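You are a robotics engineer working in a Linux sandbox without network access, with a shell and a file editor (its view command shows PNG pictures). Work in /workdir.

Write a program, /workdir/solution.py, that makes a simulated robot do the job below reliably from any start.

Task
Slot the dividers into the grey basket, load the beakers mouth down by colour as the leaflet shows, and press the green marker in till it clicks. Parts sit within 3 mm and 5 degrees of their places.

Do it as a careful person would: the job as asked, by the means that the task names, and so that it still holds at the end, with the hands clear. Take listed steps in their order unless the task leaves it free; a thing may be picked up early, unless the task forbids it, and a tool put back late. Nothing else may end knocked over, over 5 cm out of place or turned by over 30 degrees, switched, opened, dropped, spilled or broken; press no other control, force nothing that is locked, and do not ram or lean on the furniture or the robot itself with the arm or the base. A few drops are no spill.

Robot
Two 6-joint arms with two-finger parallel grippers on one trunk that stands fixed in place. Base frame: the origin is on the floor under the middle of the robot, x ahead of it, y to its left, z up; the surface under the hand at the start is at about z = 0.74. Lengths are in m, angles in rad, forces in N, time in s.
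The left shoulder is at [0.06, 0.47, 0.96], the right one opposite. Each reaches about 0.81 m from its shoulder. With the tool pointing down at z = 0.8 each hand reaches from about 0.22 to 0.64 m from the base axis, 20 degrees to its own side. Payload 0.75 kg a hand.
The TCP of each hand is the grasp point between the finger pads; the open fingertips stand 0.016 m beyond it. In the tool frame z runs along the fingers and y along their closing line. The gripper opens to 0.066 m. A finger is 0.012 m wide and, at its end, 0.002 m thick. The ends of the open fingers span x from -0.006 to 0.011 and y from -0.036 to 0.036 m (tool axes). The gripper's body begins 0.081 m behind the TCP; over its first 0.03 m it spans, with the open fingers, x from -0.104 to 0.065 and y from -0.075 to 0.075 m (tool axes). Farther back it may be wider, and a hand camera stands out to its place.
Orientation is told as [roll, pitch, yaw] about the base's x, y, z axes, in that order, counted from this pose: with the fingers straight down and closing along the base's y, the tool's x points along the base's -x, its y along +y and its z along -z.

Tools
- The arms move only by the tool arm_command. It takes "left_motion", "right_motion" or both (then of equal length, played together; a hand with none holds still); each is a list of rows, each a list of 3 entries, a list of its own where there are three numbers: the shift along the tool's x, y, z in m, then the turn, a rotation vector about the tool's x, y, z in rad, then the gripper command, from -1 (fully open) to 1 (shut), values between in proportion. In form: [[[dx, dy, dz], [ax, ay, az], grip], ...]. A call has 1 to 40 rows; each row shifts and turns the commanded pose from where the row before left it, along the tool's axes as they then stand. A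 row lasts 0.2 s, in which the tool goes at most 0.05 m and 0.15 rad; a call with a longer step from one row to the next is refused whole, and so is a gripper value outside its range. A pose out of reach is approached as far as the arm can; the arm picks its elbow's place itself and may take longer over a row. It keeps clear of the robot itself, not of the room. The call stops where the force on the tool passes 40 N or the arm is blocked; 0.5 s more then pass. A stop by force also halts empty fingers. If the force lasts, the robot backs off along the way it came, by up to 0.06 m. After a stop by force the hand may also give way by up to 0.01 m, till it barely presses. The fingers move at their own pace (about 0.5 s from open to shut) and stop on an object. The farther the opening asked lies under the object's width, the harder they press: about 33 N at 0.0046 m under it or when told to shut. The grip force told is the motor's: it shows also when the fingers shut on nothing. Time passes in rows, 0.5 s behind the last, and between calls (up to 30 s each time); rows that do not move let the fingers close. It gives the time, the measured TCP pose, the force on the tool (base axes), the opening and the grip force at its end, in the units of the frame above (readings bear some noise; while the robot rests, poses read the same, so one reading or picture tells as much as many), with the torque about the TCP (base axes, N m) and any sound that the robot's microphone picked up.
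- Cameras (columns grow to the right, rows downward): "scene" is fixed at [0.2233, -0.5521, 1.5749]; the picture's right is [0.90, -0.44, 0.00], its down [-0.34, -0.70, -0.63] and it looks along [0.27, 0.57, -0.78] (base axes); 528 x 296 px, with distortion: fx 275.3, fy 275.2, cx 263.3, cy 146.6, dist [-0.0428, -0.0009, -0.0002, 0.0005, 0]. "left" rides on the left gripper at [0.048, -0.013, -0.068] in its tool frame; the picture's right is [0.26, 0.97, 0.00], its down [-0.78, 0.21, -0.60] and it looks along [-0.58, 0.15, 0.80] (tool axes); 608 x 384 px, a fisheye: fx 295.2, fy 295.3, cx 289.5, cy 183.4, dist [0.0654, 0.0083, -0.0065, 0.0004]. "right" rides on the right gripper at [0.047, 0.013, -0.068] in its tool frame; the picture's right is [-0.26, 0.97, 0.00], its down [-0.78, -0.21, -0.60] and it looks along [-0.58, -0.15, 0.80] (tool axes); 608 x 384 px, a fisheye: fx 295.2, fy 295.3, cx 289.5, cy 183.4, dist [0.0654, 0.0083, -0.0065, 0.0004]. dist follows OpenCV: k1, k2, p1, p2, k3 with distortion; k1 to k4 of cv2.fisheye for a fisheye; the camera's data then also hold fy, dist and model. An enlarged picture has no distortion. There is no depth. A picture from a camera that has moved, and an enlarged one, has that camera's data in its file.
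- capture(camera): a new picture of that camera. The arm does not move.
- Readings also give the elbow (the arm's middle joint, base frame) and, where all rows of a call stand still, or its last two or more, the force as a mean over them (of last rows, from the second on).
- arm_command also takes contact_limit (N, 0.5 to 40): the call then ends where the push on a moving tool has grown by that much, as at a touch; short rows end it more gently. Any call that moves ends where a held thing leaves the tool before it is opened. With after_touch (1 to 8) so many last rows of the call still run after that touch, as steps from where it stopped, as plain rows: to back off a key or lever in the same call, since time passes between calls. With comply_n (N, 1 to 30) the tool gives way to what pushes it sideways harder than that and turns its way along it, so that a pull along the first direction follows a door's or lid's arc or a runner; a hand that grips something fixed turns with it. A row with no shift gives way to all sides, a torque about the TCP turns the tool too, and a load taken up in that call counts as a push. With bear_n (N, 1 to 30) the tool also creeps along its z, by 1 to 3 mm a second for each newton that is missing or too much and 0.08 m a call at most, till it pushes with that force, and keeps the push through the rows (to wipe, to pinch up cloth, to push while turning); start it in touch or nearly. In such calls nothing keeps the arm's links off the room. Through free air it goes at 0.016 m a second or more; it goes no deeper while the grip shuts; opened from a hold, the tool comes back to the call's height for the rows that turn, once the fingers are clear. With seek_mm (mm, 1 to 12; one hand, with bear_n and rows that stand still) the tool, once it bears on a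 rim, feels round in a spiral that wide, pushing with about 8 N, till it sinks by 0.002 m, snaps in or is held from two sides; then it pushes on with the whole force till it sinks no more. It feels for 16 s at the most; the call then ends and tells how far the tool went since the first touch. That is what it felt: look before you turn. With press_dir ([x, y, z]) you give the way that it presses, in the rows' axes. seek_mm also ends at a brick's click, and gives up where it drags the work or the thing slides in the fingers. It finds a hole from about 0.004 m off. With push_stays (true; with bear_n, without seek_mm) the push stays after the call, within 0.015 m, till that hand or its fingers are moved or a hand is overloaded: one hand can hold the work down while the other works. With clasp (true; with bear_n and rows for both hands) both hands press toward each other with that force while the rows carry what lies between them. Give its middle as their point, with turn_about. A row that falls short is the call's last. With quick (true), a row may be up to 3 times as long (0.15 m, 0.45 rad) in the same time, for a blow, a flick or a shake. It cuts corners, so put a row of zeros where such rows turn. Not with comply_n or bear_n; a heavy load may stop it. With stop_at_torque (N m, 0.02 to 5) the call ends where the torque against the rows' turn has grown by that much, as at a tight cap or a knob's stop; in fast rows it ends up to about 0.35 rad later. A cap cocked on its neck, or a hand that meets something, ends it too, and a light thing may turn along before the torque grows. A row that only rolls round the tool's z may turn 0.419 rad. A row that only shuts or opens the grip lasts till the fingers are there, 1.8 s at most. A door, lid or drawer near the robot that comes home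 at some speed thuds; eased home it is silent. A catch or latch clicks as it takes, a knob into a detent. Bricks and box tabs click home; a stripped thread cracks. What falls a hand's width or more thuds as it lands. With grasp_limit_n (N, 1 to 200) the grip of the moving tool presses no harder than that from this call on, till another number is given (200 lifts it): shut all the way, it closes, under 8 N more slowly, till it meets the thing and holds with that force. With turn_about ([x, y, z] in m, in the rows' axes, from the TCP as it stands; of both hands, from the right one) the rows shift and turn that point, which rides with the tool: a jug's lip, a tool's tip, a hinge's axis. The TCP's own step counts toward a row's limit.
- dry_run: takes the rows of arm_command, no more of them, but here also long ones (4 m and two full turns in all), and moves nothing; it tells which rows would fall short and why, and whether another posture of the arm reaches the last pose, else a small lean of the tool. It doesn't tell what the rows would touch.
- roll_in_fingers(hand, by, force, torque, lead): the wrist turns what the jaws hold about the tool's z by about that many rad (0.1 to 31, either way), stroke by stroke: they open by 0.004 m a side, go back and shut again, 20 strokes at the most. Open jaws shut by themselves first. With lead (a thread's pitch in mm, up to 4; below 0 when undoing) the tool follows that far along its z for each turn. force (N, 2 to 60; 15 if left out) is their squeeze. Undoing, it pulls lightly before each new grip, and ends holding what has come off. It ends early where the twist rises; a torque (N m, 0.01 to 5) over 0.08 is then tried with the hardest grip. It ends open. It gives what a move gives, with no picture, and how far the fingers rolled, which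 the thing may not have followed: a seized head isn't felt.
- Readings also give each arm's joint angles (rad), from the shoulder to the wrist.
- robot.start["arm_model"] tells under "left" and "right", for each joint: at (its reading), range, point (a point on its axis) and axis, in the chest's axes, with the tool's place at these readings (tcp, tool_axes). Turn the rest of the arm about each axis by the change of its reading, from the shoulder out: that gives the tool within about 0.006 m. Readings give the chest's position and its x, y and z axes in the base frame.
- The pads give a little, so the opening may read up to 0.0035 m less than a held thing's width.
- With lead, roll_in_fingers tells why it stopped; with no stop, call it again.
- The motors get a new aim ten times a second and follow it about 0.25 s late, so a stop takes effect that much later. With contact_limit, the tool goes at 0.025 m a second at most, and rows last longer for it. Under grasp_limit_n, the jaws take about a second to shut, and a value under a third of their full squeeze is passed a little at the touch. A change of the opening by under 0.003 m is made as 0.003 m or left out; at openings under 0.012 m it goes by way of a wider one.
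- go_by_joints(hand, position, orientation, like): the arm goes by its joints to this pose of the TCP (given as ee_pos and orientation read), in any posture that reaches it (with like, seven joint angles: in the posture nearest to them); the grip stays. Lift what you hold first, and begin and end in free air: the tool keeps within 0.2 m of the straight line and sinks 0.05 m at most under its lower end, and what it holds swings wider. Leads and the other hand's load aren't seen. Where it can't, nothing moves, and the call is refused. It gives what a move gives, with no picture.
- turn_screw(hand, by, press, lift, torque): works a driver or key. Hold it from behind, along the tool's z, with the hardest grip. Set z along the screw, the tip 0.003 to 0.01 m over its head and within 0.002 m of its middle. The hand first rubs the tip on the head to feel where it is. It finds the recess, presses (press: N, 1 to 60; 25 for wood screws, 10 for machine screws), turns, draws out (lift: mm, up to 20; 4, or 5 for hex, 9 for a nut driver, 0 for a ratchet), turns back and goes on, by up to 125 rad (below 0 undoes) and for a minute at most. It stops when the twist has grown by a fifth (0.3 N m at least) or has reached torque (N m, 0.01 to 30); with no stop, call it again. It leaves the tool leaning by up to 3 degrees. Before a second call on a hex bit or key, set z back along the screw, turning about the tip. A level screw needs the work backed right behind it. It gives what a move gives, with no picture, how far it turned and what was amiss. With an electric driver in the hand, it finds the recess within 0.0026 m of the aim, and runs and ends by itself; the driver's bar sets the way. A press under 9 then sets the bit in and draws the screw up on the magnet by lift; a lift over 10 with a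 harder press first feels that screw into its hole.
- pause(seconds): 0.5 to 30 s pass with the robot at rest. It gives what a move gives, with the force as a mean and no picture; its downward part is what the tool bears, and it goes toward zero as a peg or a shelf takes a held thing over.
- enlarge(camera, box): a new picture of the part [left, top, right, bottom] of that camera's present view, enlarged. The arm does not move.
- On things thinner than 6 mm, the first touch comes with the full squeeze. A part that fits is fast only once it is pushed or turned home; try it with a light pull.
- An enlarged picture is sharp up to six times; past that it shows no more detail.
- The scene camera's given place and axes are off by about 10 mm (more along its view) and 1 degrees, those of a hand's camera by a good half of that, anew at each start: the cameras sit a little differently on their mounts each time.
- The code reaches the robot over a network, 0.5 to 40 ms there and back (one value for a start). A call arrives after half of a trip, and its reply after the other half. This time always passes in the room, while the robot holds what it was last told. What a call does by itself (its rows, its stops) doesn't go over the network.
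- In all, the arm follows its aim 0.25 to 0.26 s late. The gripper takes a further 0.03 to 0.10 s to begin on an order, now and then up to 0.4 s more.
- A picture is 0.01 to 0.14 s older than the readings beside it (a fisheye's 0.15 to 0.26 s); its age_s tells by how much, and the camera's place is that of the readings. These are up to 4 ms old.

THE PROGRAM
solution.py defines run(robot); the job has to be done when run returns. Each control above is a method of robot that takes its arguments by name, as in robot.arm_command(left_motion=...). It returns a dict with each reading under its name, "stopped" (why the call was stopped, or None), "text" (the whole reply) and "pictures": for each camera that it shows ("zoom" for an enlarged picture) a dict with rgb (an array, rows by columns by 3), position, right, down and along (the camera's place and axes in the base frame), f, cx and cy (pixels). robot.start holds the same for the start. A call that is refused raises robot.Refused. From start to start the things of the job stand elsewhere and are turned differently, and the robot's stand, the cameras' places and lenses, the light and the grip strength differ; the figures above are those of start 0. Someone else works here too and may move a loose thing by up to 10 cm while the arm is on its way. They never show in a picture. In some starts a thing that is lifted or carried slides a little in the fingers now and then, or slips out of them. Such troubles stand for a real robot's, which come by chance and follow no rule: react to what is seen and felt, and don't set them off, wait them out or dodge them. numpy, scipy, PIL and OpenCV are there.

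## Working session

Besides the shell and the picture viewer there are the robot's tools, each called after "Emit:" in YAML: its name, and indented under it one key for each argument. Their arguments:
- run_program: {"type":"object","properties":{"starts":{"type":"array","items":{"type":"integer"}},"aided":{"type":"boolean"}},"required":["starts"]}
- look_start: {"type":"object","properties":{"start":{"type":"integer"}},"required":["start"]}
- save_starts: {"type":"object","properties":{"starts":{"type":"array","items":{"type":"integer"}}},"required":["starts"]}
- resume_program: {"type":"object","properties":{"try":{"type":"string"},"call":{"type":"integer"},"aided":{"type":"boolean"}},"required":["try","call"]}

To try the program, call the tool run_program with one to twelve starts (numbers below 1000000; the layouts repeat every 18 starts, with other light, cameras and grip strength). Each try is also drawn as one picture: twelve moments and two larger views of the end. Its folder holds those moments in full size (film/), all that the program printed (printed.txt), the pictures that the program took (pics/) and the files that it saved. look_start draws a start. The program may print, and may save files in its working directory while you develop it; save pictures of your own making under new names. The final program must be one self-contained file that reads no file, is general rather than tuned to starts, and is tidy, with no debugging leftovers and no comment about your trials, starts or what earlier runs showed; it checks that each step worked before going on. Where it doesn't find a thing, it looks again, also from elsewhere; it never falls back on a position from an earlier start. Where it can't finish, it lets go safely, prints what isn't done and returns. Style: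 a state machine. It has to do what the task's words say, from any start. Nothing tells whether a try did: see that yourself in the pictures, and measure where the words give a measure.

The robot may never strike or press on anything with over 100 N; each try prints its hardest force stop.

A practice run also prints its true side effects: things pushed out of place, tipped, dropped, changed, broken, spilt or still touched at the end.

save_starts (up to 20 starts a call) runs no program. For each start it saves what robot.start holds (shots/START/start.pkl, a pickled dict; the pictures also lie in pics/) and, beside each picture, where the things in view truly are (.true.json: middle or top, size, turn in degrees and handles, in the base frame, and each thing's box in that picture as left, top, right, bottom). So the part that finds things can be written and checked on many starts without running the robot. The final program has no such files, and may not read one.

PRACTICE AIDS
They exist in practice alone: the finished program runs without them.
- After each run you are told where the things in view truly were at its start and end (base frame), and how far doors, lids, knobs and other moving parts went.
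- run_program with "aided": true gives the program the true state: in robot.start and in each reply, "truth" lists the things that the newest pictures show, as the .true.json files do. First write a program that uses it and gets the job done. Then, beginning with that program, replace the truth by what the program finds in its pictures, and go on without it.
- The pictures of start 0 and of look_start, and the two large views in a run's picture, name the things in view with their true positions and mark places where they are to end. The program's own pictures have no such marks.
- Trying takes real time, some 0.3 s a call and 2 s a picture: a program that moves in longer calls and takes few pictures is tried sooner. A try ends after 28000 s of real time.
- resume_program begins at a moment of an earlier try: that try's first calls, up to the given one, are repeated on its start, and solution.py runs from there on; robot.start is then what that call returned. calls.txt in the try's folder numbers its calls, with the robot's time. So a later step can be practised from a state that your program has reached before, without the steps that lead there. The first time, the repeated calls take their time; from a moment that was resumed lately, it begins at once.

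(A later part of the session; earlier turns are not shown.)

```bash
cd /workdir && cat src/p7_job.py
```

```text
# ----------------------------------------------------------------------------------------------
# The job
# ----------------------------------------------------------------------------------------------

HOVER = TALLEST + 0.035
ALONG_PADS = np.array([1, 0, 1, 0, 1, 0])
ACROSS_PADS = np.array([0, 1, 0, 1, 0, 1])
MOST_TROUBLES = 40
MOST_DRAGS = 6
MOST_CARRIES = 8


class State(enum.Enum):
    CALIBRATE = 'calibrate'
    SCAN = 'scan'
    CHOOSE = 'choose'
    PICK = 'pick'
    DRAG = 'drag'
    SLOT = 'slot'
    SET = 'set_down'
    INSERT = 'insert'
    PRESS = 'press'
    CHECK = 'check'
    INSPECT = 'inspect'
    RECOVER = 'recover'
    FINISH = 'finish'
    DONE = 'done'


CARRY = {Basket: State.DRAG, Divider: State.SLOT, Beaker: State.SET, Marker: State.INSERT}


class Job:
    """The state machine: each state is a method that gives the next state, and any trouble leads to RECOVER."""

    def __init__(self, robot):
        self.robot, self.scene = robot, Scene(robot)
        self.planner = Planner(self.scene)
        self.move, self.inspected, self.counts = None, False, collections.Counter()
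        self.last_seen = SCAN_SPOTS[0]

    def run(self):
        state = State.CALIBRATE
        while state is not State.DONE:
            say(state.name)
            try:
                state = getattr(self, state.value)()
            except (Trouble, self.robot.Refused) as trouble:
                say('TROUBLE', trouble)
                print(f'{state.name.lower()}: {trouble}')
                self.counts['troubles'] += 1
                if state is State.FINISH:
                    state = State.DONE
                else:
                    state = State.RECOVER if self.counts['troubles'] < MOST_TROUBLES else State.FINISH
        for seat in self.empty_seats():
            print(f'not done: a {seat.name} is not in its place')

    def seated(self, part):
        return not self.scene.is_held(part) and any(seat.holds(part, self.scene.basket) for seat in SEATS)

    def empty_seats(self):
        things = [part for part in self.scene.things if not self.scene.is_held(part)]
        return [seat for seat in SEATS if not any(seat.holds(part, self.scene.basket) for part in things)]

    # -- Finding and choosing -------------------------------------------------------------------

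    def calibrate(self):
        self.counts['calibrations'] += 1
        if self.counts['calibrations'] > 4:
            return State.FINISH
        self.scene.calibrate()
        self.scene.find_front()
        return State.SCAN

    def scan(self):
        self.counts['scans'] += 1
        self.scene.scan(self.last_seen, (0.0, 0.8, -0.8, 1.4)[(self.counts['scans'] - 1) % 4])
        return State.CHOOSE

    def choose(self):
        scene, empty = self.scene, self.empty_seats()
        holder = next((arm for arm in scene.arms if arm.holds), None)
        before_marker = len(empty) == 1 and not holder
        if (not empty or before_marker) and not self.inspected:
            return State.INSPECT
        if not empty:
            return State.FINISH
        name = empty[0].name
        seats = [seat for seat in empty if seat.name == name]
        parts = [part for part in scene.named(name) if not self.seated(part)]
        if len(parts) < len(seats) and self.counts['scans'] < 4 and not holder:
            return State.SCAN
        self.counts['scans'] = 0
        self.move = self.planner.move_on(holder, empty) if holder else None
        if self.move:
            return CARRY[type(self.move.part)]
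        stage = [seat for seat in empty if ('divider' in seat.name) == ('divider' in name)]
        if self.counts['drags'] < MOST_DRAGS:
            self.move = self.planner.basket_move(stage, 1.0 if self.counts['drags'] < 3 else 2.0)
        if parts and not holder and not self.move:
            self.move = self.planner.next_move(parts, seats)
        if not self.move or self.counts[name] > MOST_CARRIES * sum(seat.name == name for seat in SEATS):
            return State.FINISH
        say('move', self.move.arm.side, self.move.part.name, 'from', self.move.start[:3, 3] * 1e3, 'to', self.move.end[:3, 3] * 1e3, 'final' if self.move.final else 'cell' if self.move.seat else '', 'tilt %.2f' % np.arcsin(self.move.grasp[0, 2]))
        return State.PICK

    # -- Taking ---------------------------------------------------------------------------------

    def confirm(self, arm, part):
        """Looks at a part from above it, and tells whether it is about where it was."""
        scene = self.scene
        view = scene.look(arm)
        if isinstance(part, Round):
            scene.review(view)
            there = part in scene.things and scene.sight(scene.look(arm, part.corners(0.012)), part)
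            if not there:
                self.mislay(part, arm)
        elif scene.on_stand(part):
            there = not scene.stand_has_moved(view)
            if not there:
                scene.forget_stand()
        else:
            there = scene.sight_basket(view)
            if not there:
                scene.find_basket(arm)
        return there

    def mislay(self, part, arm):
        """Forgets a part that is not where it was thought to be."""
        scene = self.scene
        inside = scene.in_basket(part)
        if part in scene.things:
            scene.things.remove(part)
        if inside:
            scene.review(scene.find_basket(arm))

    def pick(self):
        scene, move = self.scene, self.move
        arm, part, planned = move.arm, move.part, move.part.T
        self.last_seen = part.place
        self.counts[part.name] += 1
        scene.park(scene.other(arm))
        arm.set_gap(move.opening)
        goal = move.start @ move.grasp
        scene.travel(arm, goal, HOVER - apply(goal, PINCH)[2])
        if not self.confirm(arm, part):
            return State.CHOOSE
        pinch = apply(goal, PINCH)
        way = apply(part.T @ inverse(planned), pinch) - pinch
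        if np.linalg.norm(way) > 0.008:
            return State.CHOOSE
        start = shift(way) @ about(pinch, turn(yaw_of(part.T @ inverse(planned)))) @ move.start
        goal = start @ move.grasp
        arm.hoist(goal, 0.03)
        arm.settle(arm.above(goal, 0.03), level=0.002, height=0.006, tries=3)
        arm.hoist(goal, 0, 0.01)
        if not arm.settle(goal) and np.linalg.norm(arm.miss(goal)[:3]) > 0.005:
            raise Trouble(f'the {arm.side} hand cannot get round the {part.name}')
        arm.set_gap(0, part.squeeze)
        say('  gap', arm.gap * 1e3, arm.miss(goal) * 1e3)
        if not max(move.width - 0.005, 0.0012) < arm.gap < move.width + 0.004:
            scene.things = [other for other in scene.things if other is not part]
            raise Trouble(f'the {arm.side} hand has missed the {part.name}')
        if part is not scene.basket:
            miss = pose_vector(inverse(arm.tool) @ goal)
            arm.bear(part, arm.tool @ small_pose(miss * ALONG_PADS) @ inverse(move.grasp))
            part.origin, self.inspected = start, False
            arm.hoist(goal, 0.025, 0.007, free=False)
        return CARRY[type(part)]

    # -- Carrying and putting -------------------------------------------------------------------

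    def drag(self):
        """Slides the basket, which the hand holds by a wall, to where its seats are in better reach."""
        scene, move = self.scene, self.move
        arm, grasp = move.arm, inverse(scene.basket.T) @ move.arm.tool
        self.counts['drags'] += 1
        try:
            arm.line(move.end @ grasp, 0.004, free=False)
            arm.relax()
        finally:
            scene.shift_base(scene.basket, levelled(arm.tool @ inverse(grasp)))
        arm.set_gap(move.opening)
        scene.find_basket(arm)
        return State.CHOOSE

    def goal(self):
        """The tool's pose that has the held part at its destination."""
        move = self.move
        move.end = self.planner.berth(move.arm, self.scene.basket.T @ move.seat.T if move.seat else move.end, move.end)
        if move.end is None:
            raise Trouble(f'the {move.part.name} cannot be put down as it is held')
        return move.end @ inverse(move.arm.hold)

    def feet(self):
        return apply(self.move.arm.hold, self.move.part.feet)

    def look_down(self):
        """A picture from the carrying hand. The basket is placed anew by it, or else by one from the watching hand."""
        scene, arm = self.scene, self.move.arm
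        view, trust = scene.look(arm), 0.0 if isinstance(self.move.part, Beaker) else 1.0
        if self.move.seat and not scene.sight_basket(view, trust) and not scene.sight_basket(scene.look(scene.other(arm)), 0):
            raise Trouble('the basket is not where it was')
        return view

    def bring(self):
        """Carries the part to above its destination, and has the other hand watch if that is in the basket."""
        scene, move = self.scene, self.move
        watcher, goal = scene.other(move.arm), self.goal()
        scene.park(watcher)
        scene.travel(move.arm, goal, TALLEST + 0.02 - apply(goal, self.feet())[:, 2].min())
        if isinstance(move.part, Divider):
            scene.aim_across(watcher, move.end @ shift(0.045 * UP), 0.6)
        elif move.seat:
            scene.aim(watcher, (move.end[:3, 3] + scene.basket.place) / 2 + 0.04 * UP, 0.34, 0, 0.2)
        return self.look_down()

    def measure_load(self, view):
        if not self.scene.sight_load(view, self.move.arm, ALONG_PADS + ACROSS_PADS):
            raise Trouble(f'the {self.move.part.name} is not to be made out in the hand')

    def come_to(self, height, level):
        """Brings the part's feet to some height straight above their place."""
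        arm, goal = self.move.arm, self.goal()
        arm.line(arm.above(goal, arm.tool[2, 3] - goal[2, 3]))
        arm.hoist(goal, height, 0.01)
        arm.settle(arm.above(goal, height), self.feet(), level)

    def let_go(self):
        arm, part = self.move.arm, self.move.part
        if not isinstance(part, Beaker):
            arm.relax()
        arm.set_gap(part.opening)
        part.T, part.unfinished = self.move.end, not self.move.final
        part.settings += 1
        return State.CHECK

    def side_view(self):
        """A picture of the part and the basket from the hand that does not carry."""
        scene = self.scene
        view = scene.look(scene.other(self.move.arm), np.vstack([self.move.part.corners(0.01), scene.basket.corners()]))
        if not scene.sight_basket(view, 0):
            raise Trouble('the basket is not where it was')
        return view

    def watch(self):
        """Measures how the divider has slid or tipped in the fingers; gives the height of its higher end over its place."""
        arm = self.move.arm
        if not self.scene.sight_load(self.side_view(), arm, ALONG_PADS):
            raise Trouble('the divider is not to be made out in the hand')
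        heights = apply(inverse(self.move.end) @ arm.load.T, arm.load.feet)
        say('  feet', heights.ravel() * 1e3)
        return heights[:, 2].max()

    def slot(self):
        """Slots the divider into its grooves, with the other hand's camera watching from the side."""
        arm, entry = self.move.arm, RIM - FLOOR + 0.005
        self.bring()
        self.watch()
        for _ in range(4):
            self.come_to(entry + 0.002, 0.0015)
            self.look_down()
            self.watch()
            goal, middle = self.goal(), self.feet().mean(0)
            arm.settle(arm.above(goal, entry), self.feet(), 0.0005)
            arm.lower(arm.above(goal, entry - 0.018), middle, 0.005)
            say('  in', arm.miss(goal, middle) * 1e3)
            if self.watch() < entry - 0.014:
                arm.lower(goal, middle)
                arm.push(goal, 4.0, middle)
                say('  down', arm.miss(goal, middle) * 1e3)
                if self.watch() < 0.0015:
                    return self.let_go()
            arm.hoist(goal, entry + 0.012, 0.007, free=False)
            self.watch()
        raise Trouble('the divider does not go into its grooves')

    def set_down(self):
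        """Stands the beaker in its cell, or on the table for the other hand."""
        scene, move, arm = self.scene, self.move, self.move.arm
        view = self.bring()
        self.measure_load(view)
        scene.review(view)
        if scene.occupant(move.end, move.part):
            raise Trouble('something stands where the beaker is to go')
        self.come_to(0.06, 0.002)
        self.measure_load(self.look_down())
        self.come_to(0.012, 0.0015)
        goal, foot = arm.above(self.goal(), 0.0015), self.feet()[0]
        arm.line(goal, 0.004)
        arm.settle(goal, [foot], 0.0005, 0.0012)
        say('  down', arm.miss(goal, foot) * 1e3)
        if arm.miss(goal, foot)[2] < -0.008:
            raise Trouble('the beaker does not get down to the floor')
        return self.let_go()

    def insert(self):
        """Sets the marker's pin in the socket and lets go."""
        scene, arm, marker = self.scene, self.move.arm, self.move.part
        self.bring()
        arm.sounds.clear()
        self.measure_load(scene.look(arm, marker.corners(0.012)))
        for _ in range(3):
            self.come_to(PIN_LENGTH + 0.006, 0.0015)
            self.look_down()
            self.measure_load(scene.look(arm, marker.corners(0.012)))
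            goal, pin = self.goal(), self.feet()[0]
            arm.settle(arm.above(goal, PIN_LENGTH + 0.003), [pin], 0.0005)
            arm.lower(arm.above(goal, MARKER_STROKE - 0.001), pin, 0.003, most=0.006)
            say('  in', arm.miss(goal, pin) * 1e3)
            if -arm.miss(goal, pin)[2] < PIN_LENGTH - 0.0015:
                self.let_go()
                marker.T, marker.unfinished = shift(MARKER_STROKE * UP) @ marker.T, True
                return State.PRESS
            arm.hoist(goal, PIN_LENGTH + 0.012, 0.005, free=False)
        raise Trouble('the marker does not go into its socket')

    def proud(self):
        """Lifts the hand off the marker, and measures how far that stands above its seat."""
        scene, arm, marker = self.scene, self.move.arm, self.move.part
        arm.hoist(arm.tool, marker.place[2] + 0.04 - apply(arm.tool, FINGERTIP)[2], 0.006, free=False)
        arm.set_gap(marker.opening)
        height = scene.sight_in_socket(self.look_down(), marker)
        return scene.sight_in_socket(self.side_view(), marker) if height is None else height

    def press(self):
        """Presses on the marker with the shut fingertips, ever harder, till it clicks."""
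        scene, arm, marker = self.scene, self.move.arm, self.move.part
        upright = arm.tool
        tip = FINGERTIP + [0.004 * np.sign(-upright[2, 0]), 0, 0]
        for _ in range(4):
            height, clicked = self.proud(), 'snap' in arm.sounds
            if clicked if height is None else height < MARKER_STROKE * (0.75 if clicked else 0.2):
                marker.T, marker.unfinished, marker.fixed = scene.basket.T @ shift(SOCKET), False, True
                say('placed', marker.name, [0], height)
                return State.CHOOSE
            if height is None:
                break
            arm.sounds.clear()
            arm.set_gap(0)
            top = apply(scene.basket.T, SOCKET + (marker.height + height) * UP)
            goal = shift(top - apply(upright, tip)) @ upright
            arm.hoist(goal, 0.005, 0.005)
            arm.settle(arm.above(goal, 0.005), [tip], 0.001)
            arm.lower(goal, tip, 0.003, most=0.004)
            for force in (6, 12, 17, 22, 27, 32, 36):
                arm.push(shift(-0.002 * UP) @ goal, force, tip)
                say('  push', force, arm.miss(goal, tip) * 1e3, arm.reply[arm.side + '_ft_force'])
                if 'snap' in arm.sounds or np.hypot(*arm.miss(goal, tip)[:2]) > 0.008:
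                    break
            arm.relax()
        scene.things.remove(marker)
        raise Trouble('the marker has not clicked')

    # -- Checking -------------------------------------------------------------------------------

    def check(self):
        """Draws the hand back and looks where the part has come to rest."""
        scene, arm, part = self.scene, self.move.arm, self.move.part
        self.last_seen = part.place
        arm.hoist(arm.tool, HOVER - apply(arm.tool, PINCH)[2], 0.01)
        if isinstance(part, Divider):
            view, seat = self.side_view(), scene.basket.T @ self.move.seat.T
            T, fit = part.locate_held(view, scene.parts, 0.0006)
            feet = apply(inverse(seat) @ T, part.feet)
            say('  seated %.2f %d' % (fit.match, fit.count), feet.ravel() * 1e3)
            note('part', part.name, T, T, view.pose)
            if not part.good(fit):
                scene.things.remove(part)
            elif np.abs(feet[:, 1]).max() > 0.005 or feet[:, 2].max() > 0.002:
                part.T, part.unfinished = T, True
        else:
            scene.examine(part, arm)
        say('placed', part.name, self.move.seat and np.array(self.move.seat.error(part, scene.basket)) * 1e3, self.seated(part))
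        return State.CHOOSE

    def inspect(self):
        """Measures all beakers in the basket once more, each from above."""
        scene = self.scene
        unseen = {part: inverse(scene.basket.T) @ part.T for part in scene.things if isinstance(part, Beaker) and scene.in_basket(part)}
        while unseen:
            chosen = max(unseen, key=lambda part: part.place[1])
            view = scene.examine(chosen, min(scene.arms, key=lambda arm: np.linalg.norm(chosen.place - arm.chain.shoulder)))
            for part in list(unseen):
                clear = view.overlooks(part.place, 0.88) and part.coloured(view, scene.parts)[0] > 0.9
                if part is chosen or part not in scene.things or (clear and scene.sight(view, part)):
                    before = scene.basket.T @ unseen.pop(part)
                    if np.linalg.norm(before[:3, 3] - part.place) < 0.002:
                        part.T = between(before, part.T, 0.5)
        self.inspected = True
        return State.CHOOSE

    def recover(self):
        """Gets the hands clear, and looks again at what a hand had to do with."""
        scene = self.scene
        for arm in scene.arms:
            arm.wait()
            if arm.load and not arm.holds:
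                self.last_seen = arm.load.place
                scene.things.remove(arm.load)
                arm.load = None
            if not arm.load and arm.grip == 1:
                arm.set_gap(min(arm.gap + 0.016, OPEN_GAP))
            scene.rise(arm)
        if scene.front is None:
            return State.CALIBRATE
        scene.review(scene.find_basket(next(arm for arm in scene.arms if not arm.load)))
        return State.CHOOSE

    def finish(self):
        """Puts back what a hand still holds, and takes both hands away."""
        scene = self.scene
        for arm in scene.arms:
            if arm.holds:
                goal = arm.load.origin @ inverse(arm.hold)
                scene.park(scene.other(arm))
                scene.travel(arm, goal, 0.02)
                arm.settle(arm.above(goal, 0.02))
                arm.lower(arm.above(goal, 0))
                arm.relax()
                arm.set_gap(arm.load.opening)
        for arm in scene.arms:
            scene.park(arm)
        return State.DONE


def run(robot):
    Job(robot).run()
```

```bash
cd /workdir && cat src/p5_plan.py
```

```text
# ----------------------------------------------------------------------------------------------
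# Planning
# ----------------------------------------------------------------------------------------------

# A finger's cross-sections in the tool's frame: z, its span along x and how far it stands out from the pad.
FINGER_SECTIONS = ((0.016, -0.004, 0.008, 0.0025), (0.002, -0.007, 0.011, 0.008), (-0.012, -0.011, 0.015, 0.014),
                   (-0.025, -0.016, 0.023, 0.019), (-0.037, -0.020, 0.027, 0.024), (-0.06, -0.026, 0.022, 0.03))
HAND_BODY = np.array([(x, y, z) for x, z in ((0.055, -0.063), (0.065, -0.077)) for y in np.linspace(-0.04, 0.04, 5)]
                     + [(x, y, -0.081) for x in (-0.033, 0, 0.033) for y in np.linspace(-0.075, 0.075, 7)]
                     + [(x, y, -0.097) for x in (-0.104, -0.07) for y in (-0.028, 0, 0.028)])
TALLEST = TABLE + FLOOR + BEAKER_PROFILE[-1][1]
RELAY_COST = 3.0
BASKET_LEEWAY = (0.042, 0.42)


class Seat:
    """The place of one part, in the basket's frame."""

    def __init__(self, name, T):
        self.name, self.T = name, T

    def error(self, part, basket):
        """How far the part's middle is from its place here, and by what angle it is turned from that."""
        T = inverse(basket.T @ self.T) @ part.T
        spin = 0 if isinstance(part, Round) else wrap(yaw_of(T), np.pi)
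        return np.linalg.norm(apply(T, part.middle) - part.middle), np.hypot(lean_of(T), spin)

    def holds(self, part, basket):
        """Whether a part sits here; the margin kept for errors of measuring shrinks each time that it is set anew."""
        tolerance = min(0.0019 + 0.0002 * part.settings, 0.0029), 0.06
        return part.name == self.name and not part.unfinished and all(np.less(self.error(part, basket), tolerance))


SEATS = ([Seat('black divider', flat_pose(0, k * CELL_PITCH[1], 0, FLOOR)) for k in (0.5, -0.5)]
         + [Seat('white divider', flat_pose(k * CELL_PITCH[0], 0, np.pi / 2, FLOOR)) for k in (0.5, -0.5)]
         + [Seat(colour + ' beaker', flat_pose(*(CELL_PITCH * [column, row]), 0, FLOOR))
            for colour, row in (('blue', 1), ('yellow', 0), ('red', -1)) for column in (-1, 0, 1)]
         + [Seat('green marker', shift(SOCKET))])


class Move:
    """One carry: the tool's pose in the part's frame, and the part's poses where it is taken and where it goes.

    It ends in a seat or on the table, and is final if the part is to stay there.
    """

    def __init__(self, arm, part, grasp, start, end, seat=None, final=False):
        self.arm, self.part, self.grasp, self.start, self.end = arm, part, grasp, start, end
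        self.seat, self.final, self.opening, self.width = seat, final, part.opening, part.width


def hand_points(gap):
    fingers = [(x, side * (gap / 2 + y), z) for z, back, front, thick in FINGER_SECTIONS
               for x in np.linspace(back, front, 3) for y in (thick / 6, thick / 2, thick) for side in (-1, 1)]
    return np.vstack([fingers, HAND_BODY])


def hand_room(poses, gap, obstacles):
    """How far the hand stays from the table and the obstacles at each of some poses."""
    points = np.einsum('kij,nj->kni', poses[:, :3, :3], hand_points(gap)) + poses[:, None, :3, 3]
    room = points[..., 2] - TABLE
    for part in obstacles:
        corners = part.corners(0.025)
        near = np.all((points > corners.min(0)) & (points < corners.max(0)), -1)
        room[near] = np.minimum(room[near], part.clearance(points[near]))
    return room.min(1)


def shortfall(value, wanted):
    return np.maximum(1 - value / wanted, 0) ** 2


def stance_costs(arm, poses, gap, obstacles, spare=0.0):
    """How awkward it is to work at each of an array of tool poses; infinite where it cannot be done."""
    slack = np.minimum(arm.chain.slack(poses) - spare, arm.chain.slack(shift(0, 0, 0.055) @ poses))
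    roll, bend, spin = arm.chain.posture(poses)
    room = np.zeros(slack.shape)
    room[slack >= 0] = hand_room(poses[slack >= 0], gap, obstacles)
    tilt = np.arccos(np.clip(-poses[..., 2, 2], -1, 1))
    cost = ((tilt / 0.5) ** 2 + 0.1 * spin ** 2 + 0.5 * roll ** 2 + shortfall(bend, 0.8)
            + 0.8 * shortfall(slack, 0.025) + 3 * shortfall(room, 0.012))
    return np.where(room > 0.0025, cost, np.inf)


class Stances:
    """The best way for an arm to hold a part at a pose, for each of some grasps."""

    def __init__(self, arm, part, T, obstacles, grasps=None, spare=0.0):
        self.arm, self.part = arm, part
        self.grasps = np.array([tool_pose(part.pinch, 0, tilt) for tilt in part.tilts] if grasps is None else grasps)
        turned = np.array([T @ turn(angle) for angle in part.turns])
        costs = stance_costs(arm, turned @ self.grasps[:, None], part.opening, [p for p in obstacles if p is not part], spare)
        self.cost, self.poses = costs.min(1), turned[costs.argmin(1)]

    def cost_to(self, end):
        return np.min(self.cost + end.cost)

    def move_to(self, end, seat, final):
        k = np.argmin(self.cost + end.cost)
        return Move(self.arm, self.part, self.grasps[k], self.poses[k], end.poses[k], seat, final)


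def needed_tilt(arm, points):
    """About how far the hand must be tilted to reach some points."""
    distance = np.linalg.norm((points - arm.chain.shoulder)[..., :2], axis=-1)
    return np.arcsin(np.clip((distance - 0.582) / WRIST_TO_TCP, 0, 1))


@functools.cache
def seat_grasps(seat):
    """Tool poses in the basket's frame that hold a divider in its seat, or the marker beside the loaded beakers."""
    kind = Divider if 'divider' in seat.name else Marker
    poses = np.array([seat.T @ turn(angle) @ tool_pose(kind.pinch, 0, tilt) for tilt in kind.tilts for angle in kind.turns])
    basket = shift(TABLE * UP)
    load = [Beaker('red', basket @ other.T) for other in SEATS if 'beaker' in other.name and kind is Marker]
    return poses[hand_room(basket @ poses, kind.opening, load + [Basket(basket)]) > 0.003]


def wall_grasps():
    """Tool poses in the basket's frame, and openings, that pinch the top of a wall or the boss."""
    x, y = BASKET_HALF - WALL / 2
    spots = ([(side * x, along, np.pi / 2, 0.024) for side in (-1, 1) for along in (-0.07, 0, 0.07)]
             + [(along, side * y, 0, 0.024) for side in (-1, 1) for along in (-0.075, 0.075)]
             + [(0, y, 0, 0.024), (0, SOCKET[1] - 0.002, np.pi / 2, 0.048)])
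    return [(np.array([tool_pose(np.array([x, y, RIM - 0.008]), yaw + back, tilt)
                       for back in (0, np.pi) for tilt in np.arange(-2, 7) * 0.1]), gap) for x, y, yaw, gap in spots]


class Planner:
    """Chooses which hand takes which part where, and where the basket should stand for that."""

    def __init__(self, scene):
        self.scene = scene

    def stances(self, arm, part, T, grasps=None):
        spare = 0.006 if isinstance(part, Marker) else 0.0
        return Stances(arm, part, T, self.scene.parts, grasps, spare)

    def takes(self, arm, part):
        """Ways to take a part where it is; a divider just out of reach is taken with a slight lean."""
        T = part.T
        stances = self.stances(arm, part, T)
        if isinstance(part, Divider) and stances.cost.min() > 3:
            side = np.sign(apply(inverse(T), arm.chain.shoulder)[1])
            for lean in np.arange(1, 10) * 0.03:
                leant = self.stances(arm, part, T @ about(part.pinch, pose(rot([-side * lean, 0, 0]))))
                better = leant.cost + 20 * lean < stances.cost
                stances.cost[better], stances.poses[better] = leant.cost[better] + 20 * lean, leant.poses[better]
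        return stances

    def stops(self, beaker, count):
        """Places to stand a beaker for a while: empty cells and spots on the bare table. Pairs of pose and seat."""
        scene = self.scene
        cells = [(scene.basket.T @ seat.T, seat) for seat in SEATS if 'beaker' in seat.name]
        trodden = np.array(scene.trodden)[:, 1]
        grid = np.array([(x, y, TABLE + 0.01) for x in np.arange(0.24, 0.5, 0.02)
                         for y in np.arange(trodden.min(), trodden.max() + 0.01, 0.02)])
        room = np.min([other.clearance(grid) for other in scene.parts if other is not beaker], 0)
        score = np.linalg.norm(grid[:, :2] - [0.33, 0], axis=1) + 0.3 * shortfall(room, 0.09)
        score[(room < 0.055) | (scene.inset(grid) < 0.05)] = np.inf
        spots = best_apart(np.array([flat_pose(x, y, 0) for x, y, _ in grid]), -score, count, 0.035)
        return [cell for cell in cells if not scene.occupant(cell[0], beaker)] + [(T, None) for T in spots]

    def next_move(self, parts, seats):
        """The first carry of the easiest way to bring parts to seats, with a stop on the way if need be."""
        scene, sample = self.scene, parts[0]
        takes = {(arm, part): self.takes(arm, part) for arm in scene.arms for part in parts}
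        puts = {(arm, part, seat): self.stances(arm, part, scene.basket.T @ seat.T)
                for arm in scene.arms for part in parts for seat in seats}
        stops = [({arm: Stances(arm, sample, T, scene.parts) for arm in scene.arms}, cell)
                 for T, cell in (self.stops(None, 6) if isinstance(sample, Beaker) else [])]

        def best_way(part, seat):
            ways = [(takes[arm, part].cost_to(puts[arm, part, seat]), takes[arm, part], puts[arm, part, seat], seat, True)
                    for arm in scene.arms]
            ways += [(RELAY_COST + takes[first, part].cost_to(stop[first]) + stop[second].cost_to(puts[second, part, seat]),
                      takes[first, part], stop[first], cell, False)
                     for stop, cell in stops for first, second in itertools.product(scene.arms, repeat=2) if cell is not seat]
            cost, take, *rest = min(ways, key=lambda way: way[0])
            return cost, take.move_to(*rest)

        def urgency(pair):
            part, seat = pair
            return part.settings > 0 and ways[pair][1].final, not ways[pair][1].final, self.depth(seat)

        ways = {(part, seat): best_way(part, seat) for part in parts for seat in seats}
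        count = min(len(parts), len(seats))
        pairings = [list(zip(some, chosen)) for some in itertools.permutations(parts, count)
                    for chosen in itertools.combinations(seats, count)]
        pairs = min(pairings, key=lambda pairs: sum(min(ways[pair][0], 100) for pair in pairs))
        possible = [pair for pair in pairs if np.isfinite(ways[pair][0])
                    and not (isinstance(sample, Beaker) and scene.occupant(ways[pair][1].end, pair[0]))]
        return ways[max(possible, key=urgency)][1] if possible else None

    def berth(self, arm, T, liked):
        """The pose T for the part in a hand, turned the way that suits the hand, or None if no way will do."""
        part, grasp = arm.load, inverse(arm.hold)
        obstacles = [other for other in self.scene.parts if other is not part]
        nearest = max((T @ turn(angle) for angle in part.turns), key=lambda turned: turned[:3, 0] @ liked[:3, 0])
        tool = nearest @ grasp
        if arm.chain.slack(tool) > -part.overreach and hand_room(tool[None], part.opening, obstacles)[0] > -0.002:
            return nearest
        stances = Stances(arm, part, T, obstacles, [grasp])
        return stances.poses[0] if np.isfinite(stances.cost[0]) else None

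    def move_on(self, arm, seats):
        """Where the part that a hand holds can go as it is held: to one of the seats, or else to a stop."""
        scene, part = self.scene, arm.load
        places = [(scene.basket.T @ seat.T, seat, True) for seat in sorted(seats, key=self.depth, reverse=True)
                  if seat.name == part.name]
        if isinstance(part, Beaker):
            places = [place for place in places if not scene.occupant(place[0], part)]
            places += [(T, cell, False) for T, cell in self.stops(part, 25)]
        for T, *rest in places:
            stances = Stances(arm, part, T, scene.parts, [inverse(arm.hold)])
            if np.isfinite(stances.cost[0]):
                return Move(arm, part, stances.grasps[0], part.T, stances.poses[0], *rest)
        return None

    def depth(self, seat):
        """How far a seat lies from the nearer shoulder; the far ones are filled first."""
        return min(np.linalg.norm(apply(self.scene.basket.T, seat.T[:3, 3]) - arm.chain.shoulder) for arm in self.scene.arms)

    def strains(self, baskets, seats):
        """How hard the seats are to reach with the basket at each of some poses; above 1 it is better moved."""
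        left, worst = self.scene.left.chain, np.zeros(len(baskets))
        for seat in seats:
            if 'beaker' in seat.name:
                strain = np.min([needed_tilt(arm, (baskets @ seat.T)[:, :3, 3]) for arm in self.scene.arms], 0) / 0.55
            else:
                poses = baskets[:, None] @ seat_grasps(seat)
                slack = np.minimum(left.slack(poses) - 0.008, left.slack(shift(0, 0, 0.055) @ poses) - 0.002)
                tilt = np.arccos(np.clip(-poses[..., 2, 2], -1, 1))
                strain = np.where(slack > 0, tilt / 0.5 + 0.5 * shortfall(slack, 0.015), 3 - 5 * np.maximum(slack, -0.2)).min(1)
            worst = np.maximum(worst, strain)
        return worst

    def basket_move(self, seats, least):
        """A drag that brings the seats into easier reach, if their strain is above least and there is one."""
        start, home = self.scene.basket.T, self.scene.basket_home
        now = self.strains(start[None], seats)[0]
        if now <= least:
            return None
        shifts = [(0, 0)] + list(itertools.product((0.022, BASKET_LEEWAY[0], 0.07, 0.1, 0.14), np.arange(16) * np.pi / 8))
        ways = np.array([(*way, angle) for way in shifts for angle in np.arange(-6, 7) * BASKET_LEEWAY[1] / 4])
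        goals = np.array([shift(length * heading(way)) @ home @ turn(angle) for length, way, angle in ways])
        beyond = np.maximum(ways[:, 0] / BASKET_LEEWAY[0], np.abs(ways[:, 2]) / BASKET_LEEWAY[1])
        moves = inverse(start) @ goals
        costs = (np.maximum(self.strains(goals, seats), 0.6) + 2 * np.linalg.norm(moves[:, :2, 3], axis=1)
                 + 0.3 * np.abs(moves[:, 1, 0]) + (beyond > 1.01) * (0.8 + 0.2 * beyond))
        costs[np.linalg.norm(moves[:, :2, 3], axis=1) + 0.12 * np.abs(moves[:, 1, 0]) < 0.008] = np.inf
        for k in np.argsort(costs)[:np.sum(costs < now - 0.1)]:
            move = self.clear_way(goals[k]) and self.drag_to(goals[k])
            if move:
                return move
        return None

    def clear_way(self, goal):
        """Whether the basket can slide to a pose without meeting anything, going farther back or overhanging."""
        scene, start = self.scene, self.scene.basket.T
        outline = Edges()
        outline.rectangle([0, 0, 0.01], [BASKET_HALF[0], 0, 0], [0, BASKET_HALF[1], 0], 0.02, UP)
        outline = np.vstack([outline.point, box_corners([[*-BASKET_HALF, 0.01], [*BASKET_HALF, 0.01]]), box_corners(BOSS)])
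        points = np.array([apply(between(start, goal, share), outline) for share in np.linspace(0, 1, 5)])
        inset = scene.inset(points).min(1)
        if points[..., 0].max() > points[0, :, 0].max() + 0.002 or inset.min() < min(0, inset[0] - 0.001):
            return False
        for part in scene.parts:
            if part is not scene.basket and not scene.in_basket(part):
                room = part.clearance(points).min(1) - (0.022 if isinstance(part, Marker) else 0)
                if room.min() < min(0.012, room[0] - 0.001):
                    return False
        return True

    def drag_to(self, goal):
        scene, best, lowest = self.scene, None, np.inf
        outside = [part for part in scene.parts if part is not scene.basket and not scene.in_basket(part)]
        inside = [part for part in scene.parts if scene.in_basket(part)]
        for arm, (grasps, gap) in itertools.product([arm for arm in scene.arms if not arm.holds], wall_grasps()):
            costs = (stance_costs(arm, scene.basket.T @ grasps, gap, outside + inside, 0.005)
                     + stance_costs(arm, goal @ grasps, gap, outside, 0.005))
            spins = [arm.chain.posture(T @ grasps)[2] for T in (scene.basket.T, goal)]
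            costs[np.abs(spins[0] - spins[1]) > 2] = np.inf
            if costs.min() < lowest:
                best, lowest = Move(arm, scene.basket, grasps[costs.argmin()], scene.basket.T, goal), costs.min()
                best.opening, best.width = gap, gap - 0.0175
        return best
```

```bash
cd /workdir && cat src/p6_scene.py
```

```text
# ----------------------------------------------------------------------------------------------
# Looking at the table
# ----------------------------------------------------------------------------------------------

SAFE_HEIGHT = 0.96
BEAKER_COLOURS = ('blue', 'yellow', 'red')

# Ways to look at a point: the camera's distance, the hand's yaw against the point's bearing, and its tilt.
VANTAGES = np.array(list(itertools.product(np.arange(0.16, 0.5, 0.02), np.arange(-12, 13) * 0.15, np.arange(-3, 11) * 0.1)))
CALIBRATION_VANTAGES = ((0.36, 0, 0), (0.30, 0.7, 0.2), (0.27, 1.5, 0), (0.32, 0, 0.45), (0.28, -1.4, 0.1), (0.26, -0.7, 0),
                        (0.32, 0.3, 0.2), (0.32, -1.0, 0.3), (0.34, 1.1, 0.3))
SCAN_SPOTS = np.array([(x, y, TABLE + 0.04) for y in (-0.29, -0.08, 0.14, 0.34, 0.54) for x in (0.37, 0.57)])


class Scene:
    """The two arms, and what their cameras have found on the table."""

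    def __init__(self, robot):
        self.arms = self.left, self.right = Arm(robot, 'left'), Arm(robot, 'right')
        self.basket, self.basket_home, self.stand, self.things = Basket(np.eye(4)), None, None, []
        self.front, self.trodden = None, []

    @property
    def parts(self):
        return [self.basket] + self.things + [self.stand] * (self.stand is not None)

    def named(self, name):
        return [part for part in self.things if part.name == name]

    def other(self, arm):
        return self.right if arm is self.left else self.left

    def nearer_arm(self, point):
        return self.left if point[1] > 0 else self.right

    def is_held(self, part):
        return any(arm.load is part for arm in self.arms)

    def over_basket(self, point):
        x, y, _ = apply(inverse(self.basket.T), point)
        return abs(x) < BASKET_HALF[0] and BOSS[0, 1] * (abs(x) < BOSS[1, 0]) - BASKET_HALF[1] * (abs(x) >= BOSS[1, 0]) < y < BASKET_HALF[1]

    def in_basket(self, part):
        return part in self.things and not self.is_held(part) and self.over_basket(part.place)

    def on_stand(self, part):
        return (self.stand is not None and isinstance(part, Divider) and not self.is_held(part)
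                and self.stand.clearance(part.place) < 0.005)

    def occupant(self, T, other_than=None):
        """The beaker or marker that leaves no room for a beaker at the pose T, if there is one."""
        return next((part for part in self.things if isinstance(part, Round) and part is not other_than
                     and np.linalg.norm((part.place - T[:3, 3])[:2]) < 0.03 + part.radius(0)), None)

    def inset(self, points):
        """How far points lie behind the table's front edge."""
        return apply(inverse(self.front), points)[..., 0]

    def shift_base(self, base, T):
        """Gives the basket or the stand a new pose; what it bears goes along."""
        for part in list(filter(self.in_basket if base is self.basket else self.on_stand, self.things)):
            part.T = T @ inverse(base.T) @ part.T
        base.T = T

    # -- Moving about ---------------------------------------------------------------------------

    def rise(self, arm):
        if arm.tool[2, 3] < SAFE_HEIGHT - 0.012:
            arm.hoist(arm.tool, SAFE_HEIGHT - arm.tool[2, 3], 0.016)

    def apart(self, arm, poses):
        """The room that an arm would leave to the other one at each of some poses."""
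        other = self.other(arm)
        balls = arm.chain.bulk(poses)[..., None, :] - other.chain.bulk(other.tool)
        return np.linalg.norm(balls, axis=-1).min((-1, -2)) - 0.09

    def travel(self, arm, T, height=0.0):
        """Goes to some height above the pose T, by way of the safe height unless it is nearly there."""
        goal = arm.above(T, height)
        miss = arm.miss(goal)
        if np.hypot(*miss[:2]) < 0.025 and np.linalg.norm(miss[3:]) < 0.3:
            return arm.line(goal)
        self.rise(arm)
        arm.swing(arm.above(T, max(height, SAFE_HEIGHT - T[2, 3])))
        if goal[2, 3] < SAFE_HEIGHT - 0.003:
            arm.hoist(T, height, 0.016)

    def park(self, arm):
        """Takes an arm out of the way; the other one goes first if it bars the way."""
        if np.linalg.norm(arm.miss(arm.rest)[:3]) > 0.04:
            if self.apart(arm, arm.arc(arm.rest)).min() < 0.03:
                self.travel(self.other(arm), self.other(arm).rest)
            self.travel(arm, arm.rest)

    def vantages(self, arm, target):
        """The tool's poses for all ways to look at a point, and which of them are in reach and clear of everything."""
        distance, yaw, tilt = VANTAGES.T
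        x, y, _ = target - arm.chain.shoulder
        R = rot(np.outer(yaw + np.arctan2(y, x), UP)) @ rot(np.outer(tilt, [0, -1, 0])) @ TOOL_DOWN
        sight = unit(arm.mount[:3, 2] - 0.3 * arm.mount[:3, 1])
        poses = np.tile(np.eye(4), (len(R), 1, 1))
        poses[:, :3, :3], poses[:, :3, 3] = R, target - distance[:, None] * (R @ sight) - R @ arm.mount[:3, 3]
        free = (poses[:, 2, 3] > 0.90) & (poses[:, 0, 3] < 0.6) & (self.apart(arm, poses) > 0.07)
        return poses, free & (arm.chain.slack(poses) > 0.008)

    def take_vantage(self, arm, poses, costs):
        """Goes to the best of some poses to which the way is free, and opens the fingers if they are empty."""
        if not arm.load and arm.grip > -1:
            self.rise(arm)
            arm.grip = -1.0
        for k in np.argsort(costs)[:np.isfinite(costs).sum()]:
            if self.apart(arm, arm.arc(poses[k])).min() > 0.05:
                return self.travel(arm, poses[k])
        raise Trouble(f'the {arm.side} arm has no place to look from')

    def aim(self, arm, target, distance, yaw=0.0, tilt=0.0):
        """Points the camera at a target, as nearly in the given way as can be."""
        poses, possible = self.vantages(arm, target)
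        costs = (((VANTAGES - [distance, yaw, tilt]) / [0.05, 0.4, 0.2]) ** 2).sum(1)
        self.take_vantage(arm, poses, np.where(possible, costs, np.inf))

    def aim_across(self, arm, plate, slant):
        """Points the camera at the face of an upright plate, from some angle above the level."""
        poses, possible = self.vantages(arm, plate[:3, 3])
        eyes = unit(apply(inverse(plate), (poses @ arm.mount)[:, :3, 3]))
        distance, yaw, _ = VANTAGES.T
        costs = ((eyes[:, 0] / 0.3) ** 2 + ((np.arcsin(eyes[:, 2]) - slant) / 0.15) ** 2 + ((distance - 0.28) / 0.1) ** 2
                 + 0.3 * yaw ** 2)
        self.take_vantage(arm, poses, np.where(possible, costs, np.inf))

    def look(self, arm, points=None):
        """A picture from a hand's camera with both hands masked."""
        view, other = arm.look(points), self.other(arm)
        into = inverse(view.pose) @ other.tool
        block_fingers(view, inverse(into), other.gap)
        view.block(view.outline(apply(into, np.vstack([HAND_BODY, HAND_BODY[::3] - 0.12 * UP]))))
        return view

    # -- Calibration ----------------------------------------------------------------------------

    def find_mount(self, arm):
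        """Fits the camera's mount to the open fingers, against several backgrounds if need be."""
        fits = []
        arm.set_gap(OPEN_GAP)
        for yaw, height in ((0, 0.07), (0.9, 0.03), (-0.9, 0.03), (1.8, 0.09), (-1.8, 0.09)):
            self.travel(arm, tool_pose(arm.chain.shoulder + [0.34, 0, height], yaw, 0.2))
            view = arm.look()
            view.blocked[:] = 0
            fits.append(fit_mount(view, arm.told_mount, arm.gap))
            if sum(fit.match > 0.88 for fit in fits) >= 2:
                break
        best, second = sorted(fits, key=lambda fit: -fit.match)[:2]
        say('mount', arm.side, np.array([f.match for f in fits]))
        if best.match < 0.6:
            raise Trouble(f'the {arm.side} camera does not show its fingers')
        arm.mount = arm.finger_mount = inverse(between(best.T, second.T, 0.5 * (second.match > 0.8)))

    def search_basket(self, arm):
        """Looks for the basket round its last pose; gives the view that shows it and the fit."""
        for x, y, yaw in ((0, 0, 0), (0, 0.1, 0.5), (0, -0.1, -0.5), (0.08, 0, -0.9), (-0.1, 0, 0.9)):
            self.aim(arm, self.basket.place + [x, y, 0], 0.38, yaw)
            view = self.look(arm)
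            fit = self.hunt_basket(view)
            if Basket.good(fit):
                return view, fit
        raise Trouble('the basket is not to be seen')

    def hunt_basket(self, view):
        """Fits the basket, with what it holds, wherever a view shows it; it is taken to be less than half turned round."""
        before, fits = self.basket.T, []
        for T in [before] + Basket.candidates(view):
            self.shift_base(self.basket, T if (inverse(before) @ T)[0, 0] > 0 else T @ HALF_TURN)
            T, load = inverse(view.pose) @ self.basket.T, list(filter(self.in_basket, self.things))
            fits += [self.basket.fit(view, T, load, 0.024, 0.05), self.basket.fit_by_grid(view, T)]
        self.shift_base(self.basket, before)
        say('hunt basket', ['%.2f %d' % (fit.match, fit.count) for fit in fits])
        return best_fit(fit for fit in fits if fit.count >= Basket.least_count)

    def calibrate_arm(self, arm, calibration, count):
        """Views the basket from several postures; gives the evidence that its boss is where it is thought to be."""
        evidence, missed = [], 0
        for vantage in CALIBRATION_VANTAGES:
            self.basket.T = calibration.basket
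            self.aim(arm, self.basket.place, *vantage)
            view = self.look(arm)
            fit = self.basket.fit(view, inverse(view.pose) @ self.basket.T, [], *calibration.doubt(view))
            if fit.match < 0.78:
                fit = best_fit([fit, self.hunt_basket(view)])
            say('calibrate', arm.side, '%.2f %d surprise %.1f' % (fit.match, fit.count, calibration.surprise(view, fit)))
            if Basket.good(fit) and calibration.surprise(view, fit) < 8:
                calibration.add(view, fit)
                evidence.append(self.basket.boss_evidence(view, fit.T, []))
            else:
                missed += 1
            if len(evidence) == count:
                self.park(arm)
                return sum(evidence)
            if missed == 3:
                break
        raise Trouble(f'the {arm.side} arm could not be calibrated on the basket')

    def calibrate(self):
        """Calibrates both arms on the basket, which must stay where it is meanwhile."""
        self.basket = Basket(flat_pose(0.46, 0.08, 0))
        for arm in self.arms:
            self.park(arm)
        for arm in self.arms:
            if arm.finger_mount is arm.told_mount:
                self.find_mount(arm)
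        view, fit = self.search_basket(self.left)
        calibration = Calibration(self.arms, view.pose @ fit.T)
        calibration.add(view, fit)
        evidence = sum(self.calibrate_arm(arm, calibration, count) for arm, count in ((self.left, 6), (self.right, 6), (self.left, 1)))
        if abs(evidence) < 1:
            raise Trouble('the basket\'s boss is not to be seen')
        self.basket_home = calibration.basket if evidence > 0 else calibration.basket @ HALF_TURN
        self.basket = Basket(self.basket_home)
        self.basket.body += self.basket.boss

    def find_front(self):
        """Finds the table's front edge; failing that, the table is trusted no nearer than the basket stands."""
        lines = np.array([flat_pose(x, 0, yaw) for x in np.arange(0.1, 0.4, 0.004) for yaw in np.arange(-20, 21) * 0.01])
        lengths = np.zeros(len(lines))
        for looks, (yaw, arm) in enumerate(itertools.product((0.6, 0.0, -0.6), self.arms), 1):
            side = np.sign(arm.chain.shoulder[1])
            self.park(self.other(arm))
            self.aim(arm, np.array([0.29, 0.06 + 0.14 * side, TABLE]), 0.36, side * yaw)
            lengths += brink_lengths(self.look(arm), lines)
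            say('front', lines[lengths.argmax(), 0, 3], yaw_of(lines[lengths.argmax()]), lengths.max())
            if looks > 1 and lengths.max() > 0.4:
                self.front = lines[lengths.argmax()]
                return
        self.front = flat_pose(self.basket.corners()[:, 0].min(), 0, 0)

    # -- Keeping track --------------------------------------------------------------------------

    def sight_basket(self, view, trust=1.0):
        """Fits the basket near its pose, and then takes the basket's word for the view's pose.

        The basket's pose takes up the share trust of a small difference; a large one needs a full view.
        """
        for doubt in (0.003, 0.02):
            fit = self.basket.fit(view, inverse(view.pose) @ self.basket.T, self.parts, doubt, 0.004)
            say('  basket', view.arm.side, '%.2f %d' % (fit.match, fit.count), pose_vector(inverse(self.basket.T) @ view.pose @ fit.T) * 1e3)
            if Basket.good(fit) or (fit.match > 0.7 and fit.count * (fit.match - 0.55) > 12):
                T = levelled(view.pose @ fit.T)
                moved = np.linalg.norm(apply(T, self.basket.rim) - apply(self.basket.T, self.basket.rim), axis=1).max() > 0.005
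                if moved and fit.count < 1.3 * Basket.least_count:
                    break
                self.shift_base(self.basket, T if moved else between(self.basket.T, T, trust))
                view.pose, view.height_doubt = self.basket.T @ inverse(fit.T), 0.0007
                return True
        return False

    def find_basket(self, arm):
        """Finds the basket again with a free hand, wherever it has got to."""
        self.park(self.other(arm))
        self.aim(arm, self.basket.place, 0.32)
        view = self.look(arm)
        if not self.sight_basket(view):
            view, fit = self.search_basket(arm)
            T = levelled(view.pose @ fit.T)
            self.basket_home = T @ inverse(self.basket.T) @ self.basket_home
            self.shift_base(self.basket, T)
            self.sight_basket(view)
        return view

    def stand_has_moved(self, view):
        """Whether a view misses the stand's outline where it should show enough of it."""
        fit = self.stand.locate(view, self.parts, 0.004)[1]
        say('  stand %.2f %d' % (fit.match, fit.count), pose_vector(inverse(self.stand.T) @ view.pose @ fit.T) * 1e3)
        return fit.match < 0.45 and len(self.stand.visible(view, fit.T, self.parts)) >= 12

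    def sight(self, view, part, reach=0.006):
        """Fits a part that stands near its pose, and tells whether it is there."""
        before = part.T
        T, fit = part.locate(view, self.parts, reach, *part.play, view.height_doubt)
        part.T = flat_pose(*apply(T, part.pinch)[:2], yaw_of(T), before[2, 3])
        there = part.good(fit) and part.coloured(view, self.parts)[1] > 0.6
        say('  sight', part.name, '%.2f %d' % (fit.match, fit.count), np.array(part.coloured(view, self.parts)), pose_vector(inverse(before) @ part.T) * 1e3, there)
        note('part', part.name, before, part.T, view.pose)
        if not there:
            part.T = before
        return there

    def sight_load(self, view, arm, free):
        """Fits the part in a hand, and corrects the hold by those of its shifts and turns that the view is trusted with."""
        part = arm.load
        T, fit = part.locate_held(view, self.parts, 0.0006)
        seen = arm.camera @ fit.T if view.arm is arm else T
        change = pose_vector(about(-part.pinch, inverse(part.T) @ seen))
        say('  held', view.arm.side, '%.2f %d' % (fit.match, fit.count), change * 1e3)
        note('part', part.name, part.T, T, view.pose)
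        if part.good(fit):
            arm.bear(part, part.T @ about(part.pinch, small_pose(change * free)))
        return part.good(fit)

    def review(self, view):
        """Forgets the beakers and the marker where a view shows that they are gone, and takes in those that are new."""
        for part in list(self.things):
            if isinstance(part, Round) and not self.is_held(part) and not part.fixed and view.overlooks(part.place):
                seen, share = part.coloured(view, self.parts)
                if seen > 0.6 and share < 0.6 and not self.sight(view, part, 0.012):
                    say('gone', part.name, part.place * 1e3)
                    self.things.remove(part)
        found = [Beaker(colour, T) for colour in BEAKER_COLOURS for T in Beaker(colour, np.eye(4)).candidates(view, TABLE, 4)]
        if not self.named('green marker'):
            marker = Marker(self.basket.T @ shift(SOCKET + MARKER_STROKE * UP))
            if self.sight_in_socket(view, marker) is not None:
                self.things.append(marker)
            else:
                found += map(Marker, marker.candidates(view, TABLE + BLOCK_HEIGHT, 2))
        for part in sorted(found, key=lambda part: np.linalg.norm(part.place - view.pose[:3, 3])):
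            known = self.named(part.name)
            if not view.overlooks(part.place) or any(other.clearance(part.place + part.middle) < 0.01 for other in known):
                continue
            if self.over_basket(part.place):
                part.T = shift(FLOOR * UP) @ part.T
            if self.sight(view, part, 0.012):
                say('found', part.name, part.place * 1e3)
                self.trodden.append(part.place)
                self.things = [other for other in self.things if self.is_held(other) or self.in_basket(other)
                               or other.clearance(part.place + part.middle) > 0.008] + [part]

    def examine(self, beaker, arm):
        """Measures a beaker from above, from several places if need be, and forgets it if it is not there."""
        for arm, yaw in ((arm, 0), (self.other(arm), 0), (arm, 0.8)):
            self.park(self.other(arm))
            self.aim(arm, apply(beaker.T, beaker.middle), 0.26, yaw, -0.2)
            view = self.look(arm)
            if self.in_basket(beaker) and not self.sight_basket(view, 0.5):
                view = self.find_basket(arm)
                continue
            self.review(view)
            if beaker not in self.things or self.sight(view, beaker):
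                return view
        self.things.remove(beaker)
        return view

    def sight_in_socket(self, view, marker):
        """How far the marker stands proud of its seat, or None if a view does not show it in the socket."""
        seat = inverse(view.pose) @ self.basket.T @ shift(SOCKET)
        fits = [marker.refine(view, seat @ shift(height * UP), self.parts, [0.0006, 0.0006, 0.004, 0.04, 0.04, 0.02], 0.003)
                for height in (0, MARKER_STROKE)]
        fit = best_fit(fits)
        x, y, z = apply(inverse(seat) @ fit.T, marker.middle) - marker.middle
        say('  socket %.2f %d' % (fit.match, fit.count), np.array([x, y, z]) * 1e3)
        note('part', marker.name, view.pose @ fit.T, view.pose @ fit.T, view.pose)
        return z if marker.good(fit) and np.hypot(x, y) < 0.003 else None

    def forget_stand(self):
        self.things, self.stand = [part for part in self.things if not self.on_stand(part)], None

    def read_stand(self, arm, near):
        """Looks at the stand from above, and at which divider is in which of its clips."""
        self.park(self.other(arm))
        for yaw in (0, 0.8, -0.8):
            self.aim(arm, near, 0.36, yaw, -0.2)
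            view = self.look(arm)
            stand, match = Stand.find(view)
            say('read stand %.2f' % match, stand and [part.colour for part in stand.stock(view)])
            if match > 0.84:
                self.forget_stand()
                self.stand, stock = stand, stand.stock(view)
                self.things += [part for part in stock if part.colour == 'black'
                                or part.good(part.locate(view, stock, 0.002, *part.play)[1])]
            if not stand or not self.lacks_dividers():
                return
            near = stand.place

    def lacks_dividers(self):
        return any('divider' in name for name in self.lacking())

    def lacking(self):
        """The names of the parts of which too few are known."""
        names = [seat.name for seat in SEATS]
        return [name for name in dict.fromkeys(names) if len(self.named(name)) < names.count(name)]

    def scan(self, near, yaw):
        """Looks over the table, beginning near a point, until all parts are found."""
        spots, stand_read = list(SCAN_SPOTS), False
        while spots and self.lacking():
            near = spots.pop(np.argmin([np.linalg.norm(spot - near) for spot in spots]))
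            arm = self.nearer_arm(near)
            self.park(self.other(arm))
            self.aim(arm, near, 0.36, yaw)
            view = self.look(arm)
            self.review(view)
            if self.lacks_dividers() and not stand_read:
                stand, match = Stand.find(view)
                say('stand %.2f' % match)
                if match > 0.6:
                    self.read_stand(self.left, stand.place)
                    stand_read = self.stand is not None
```

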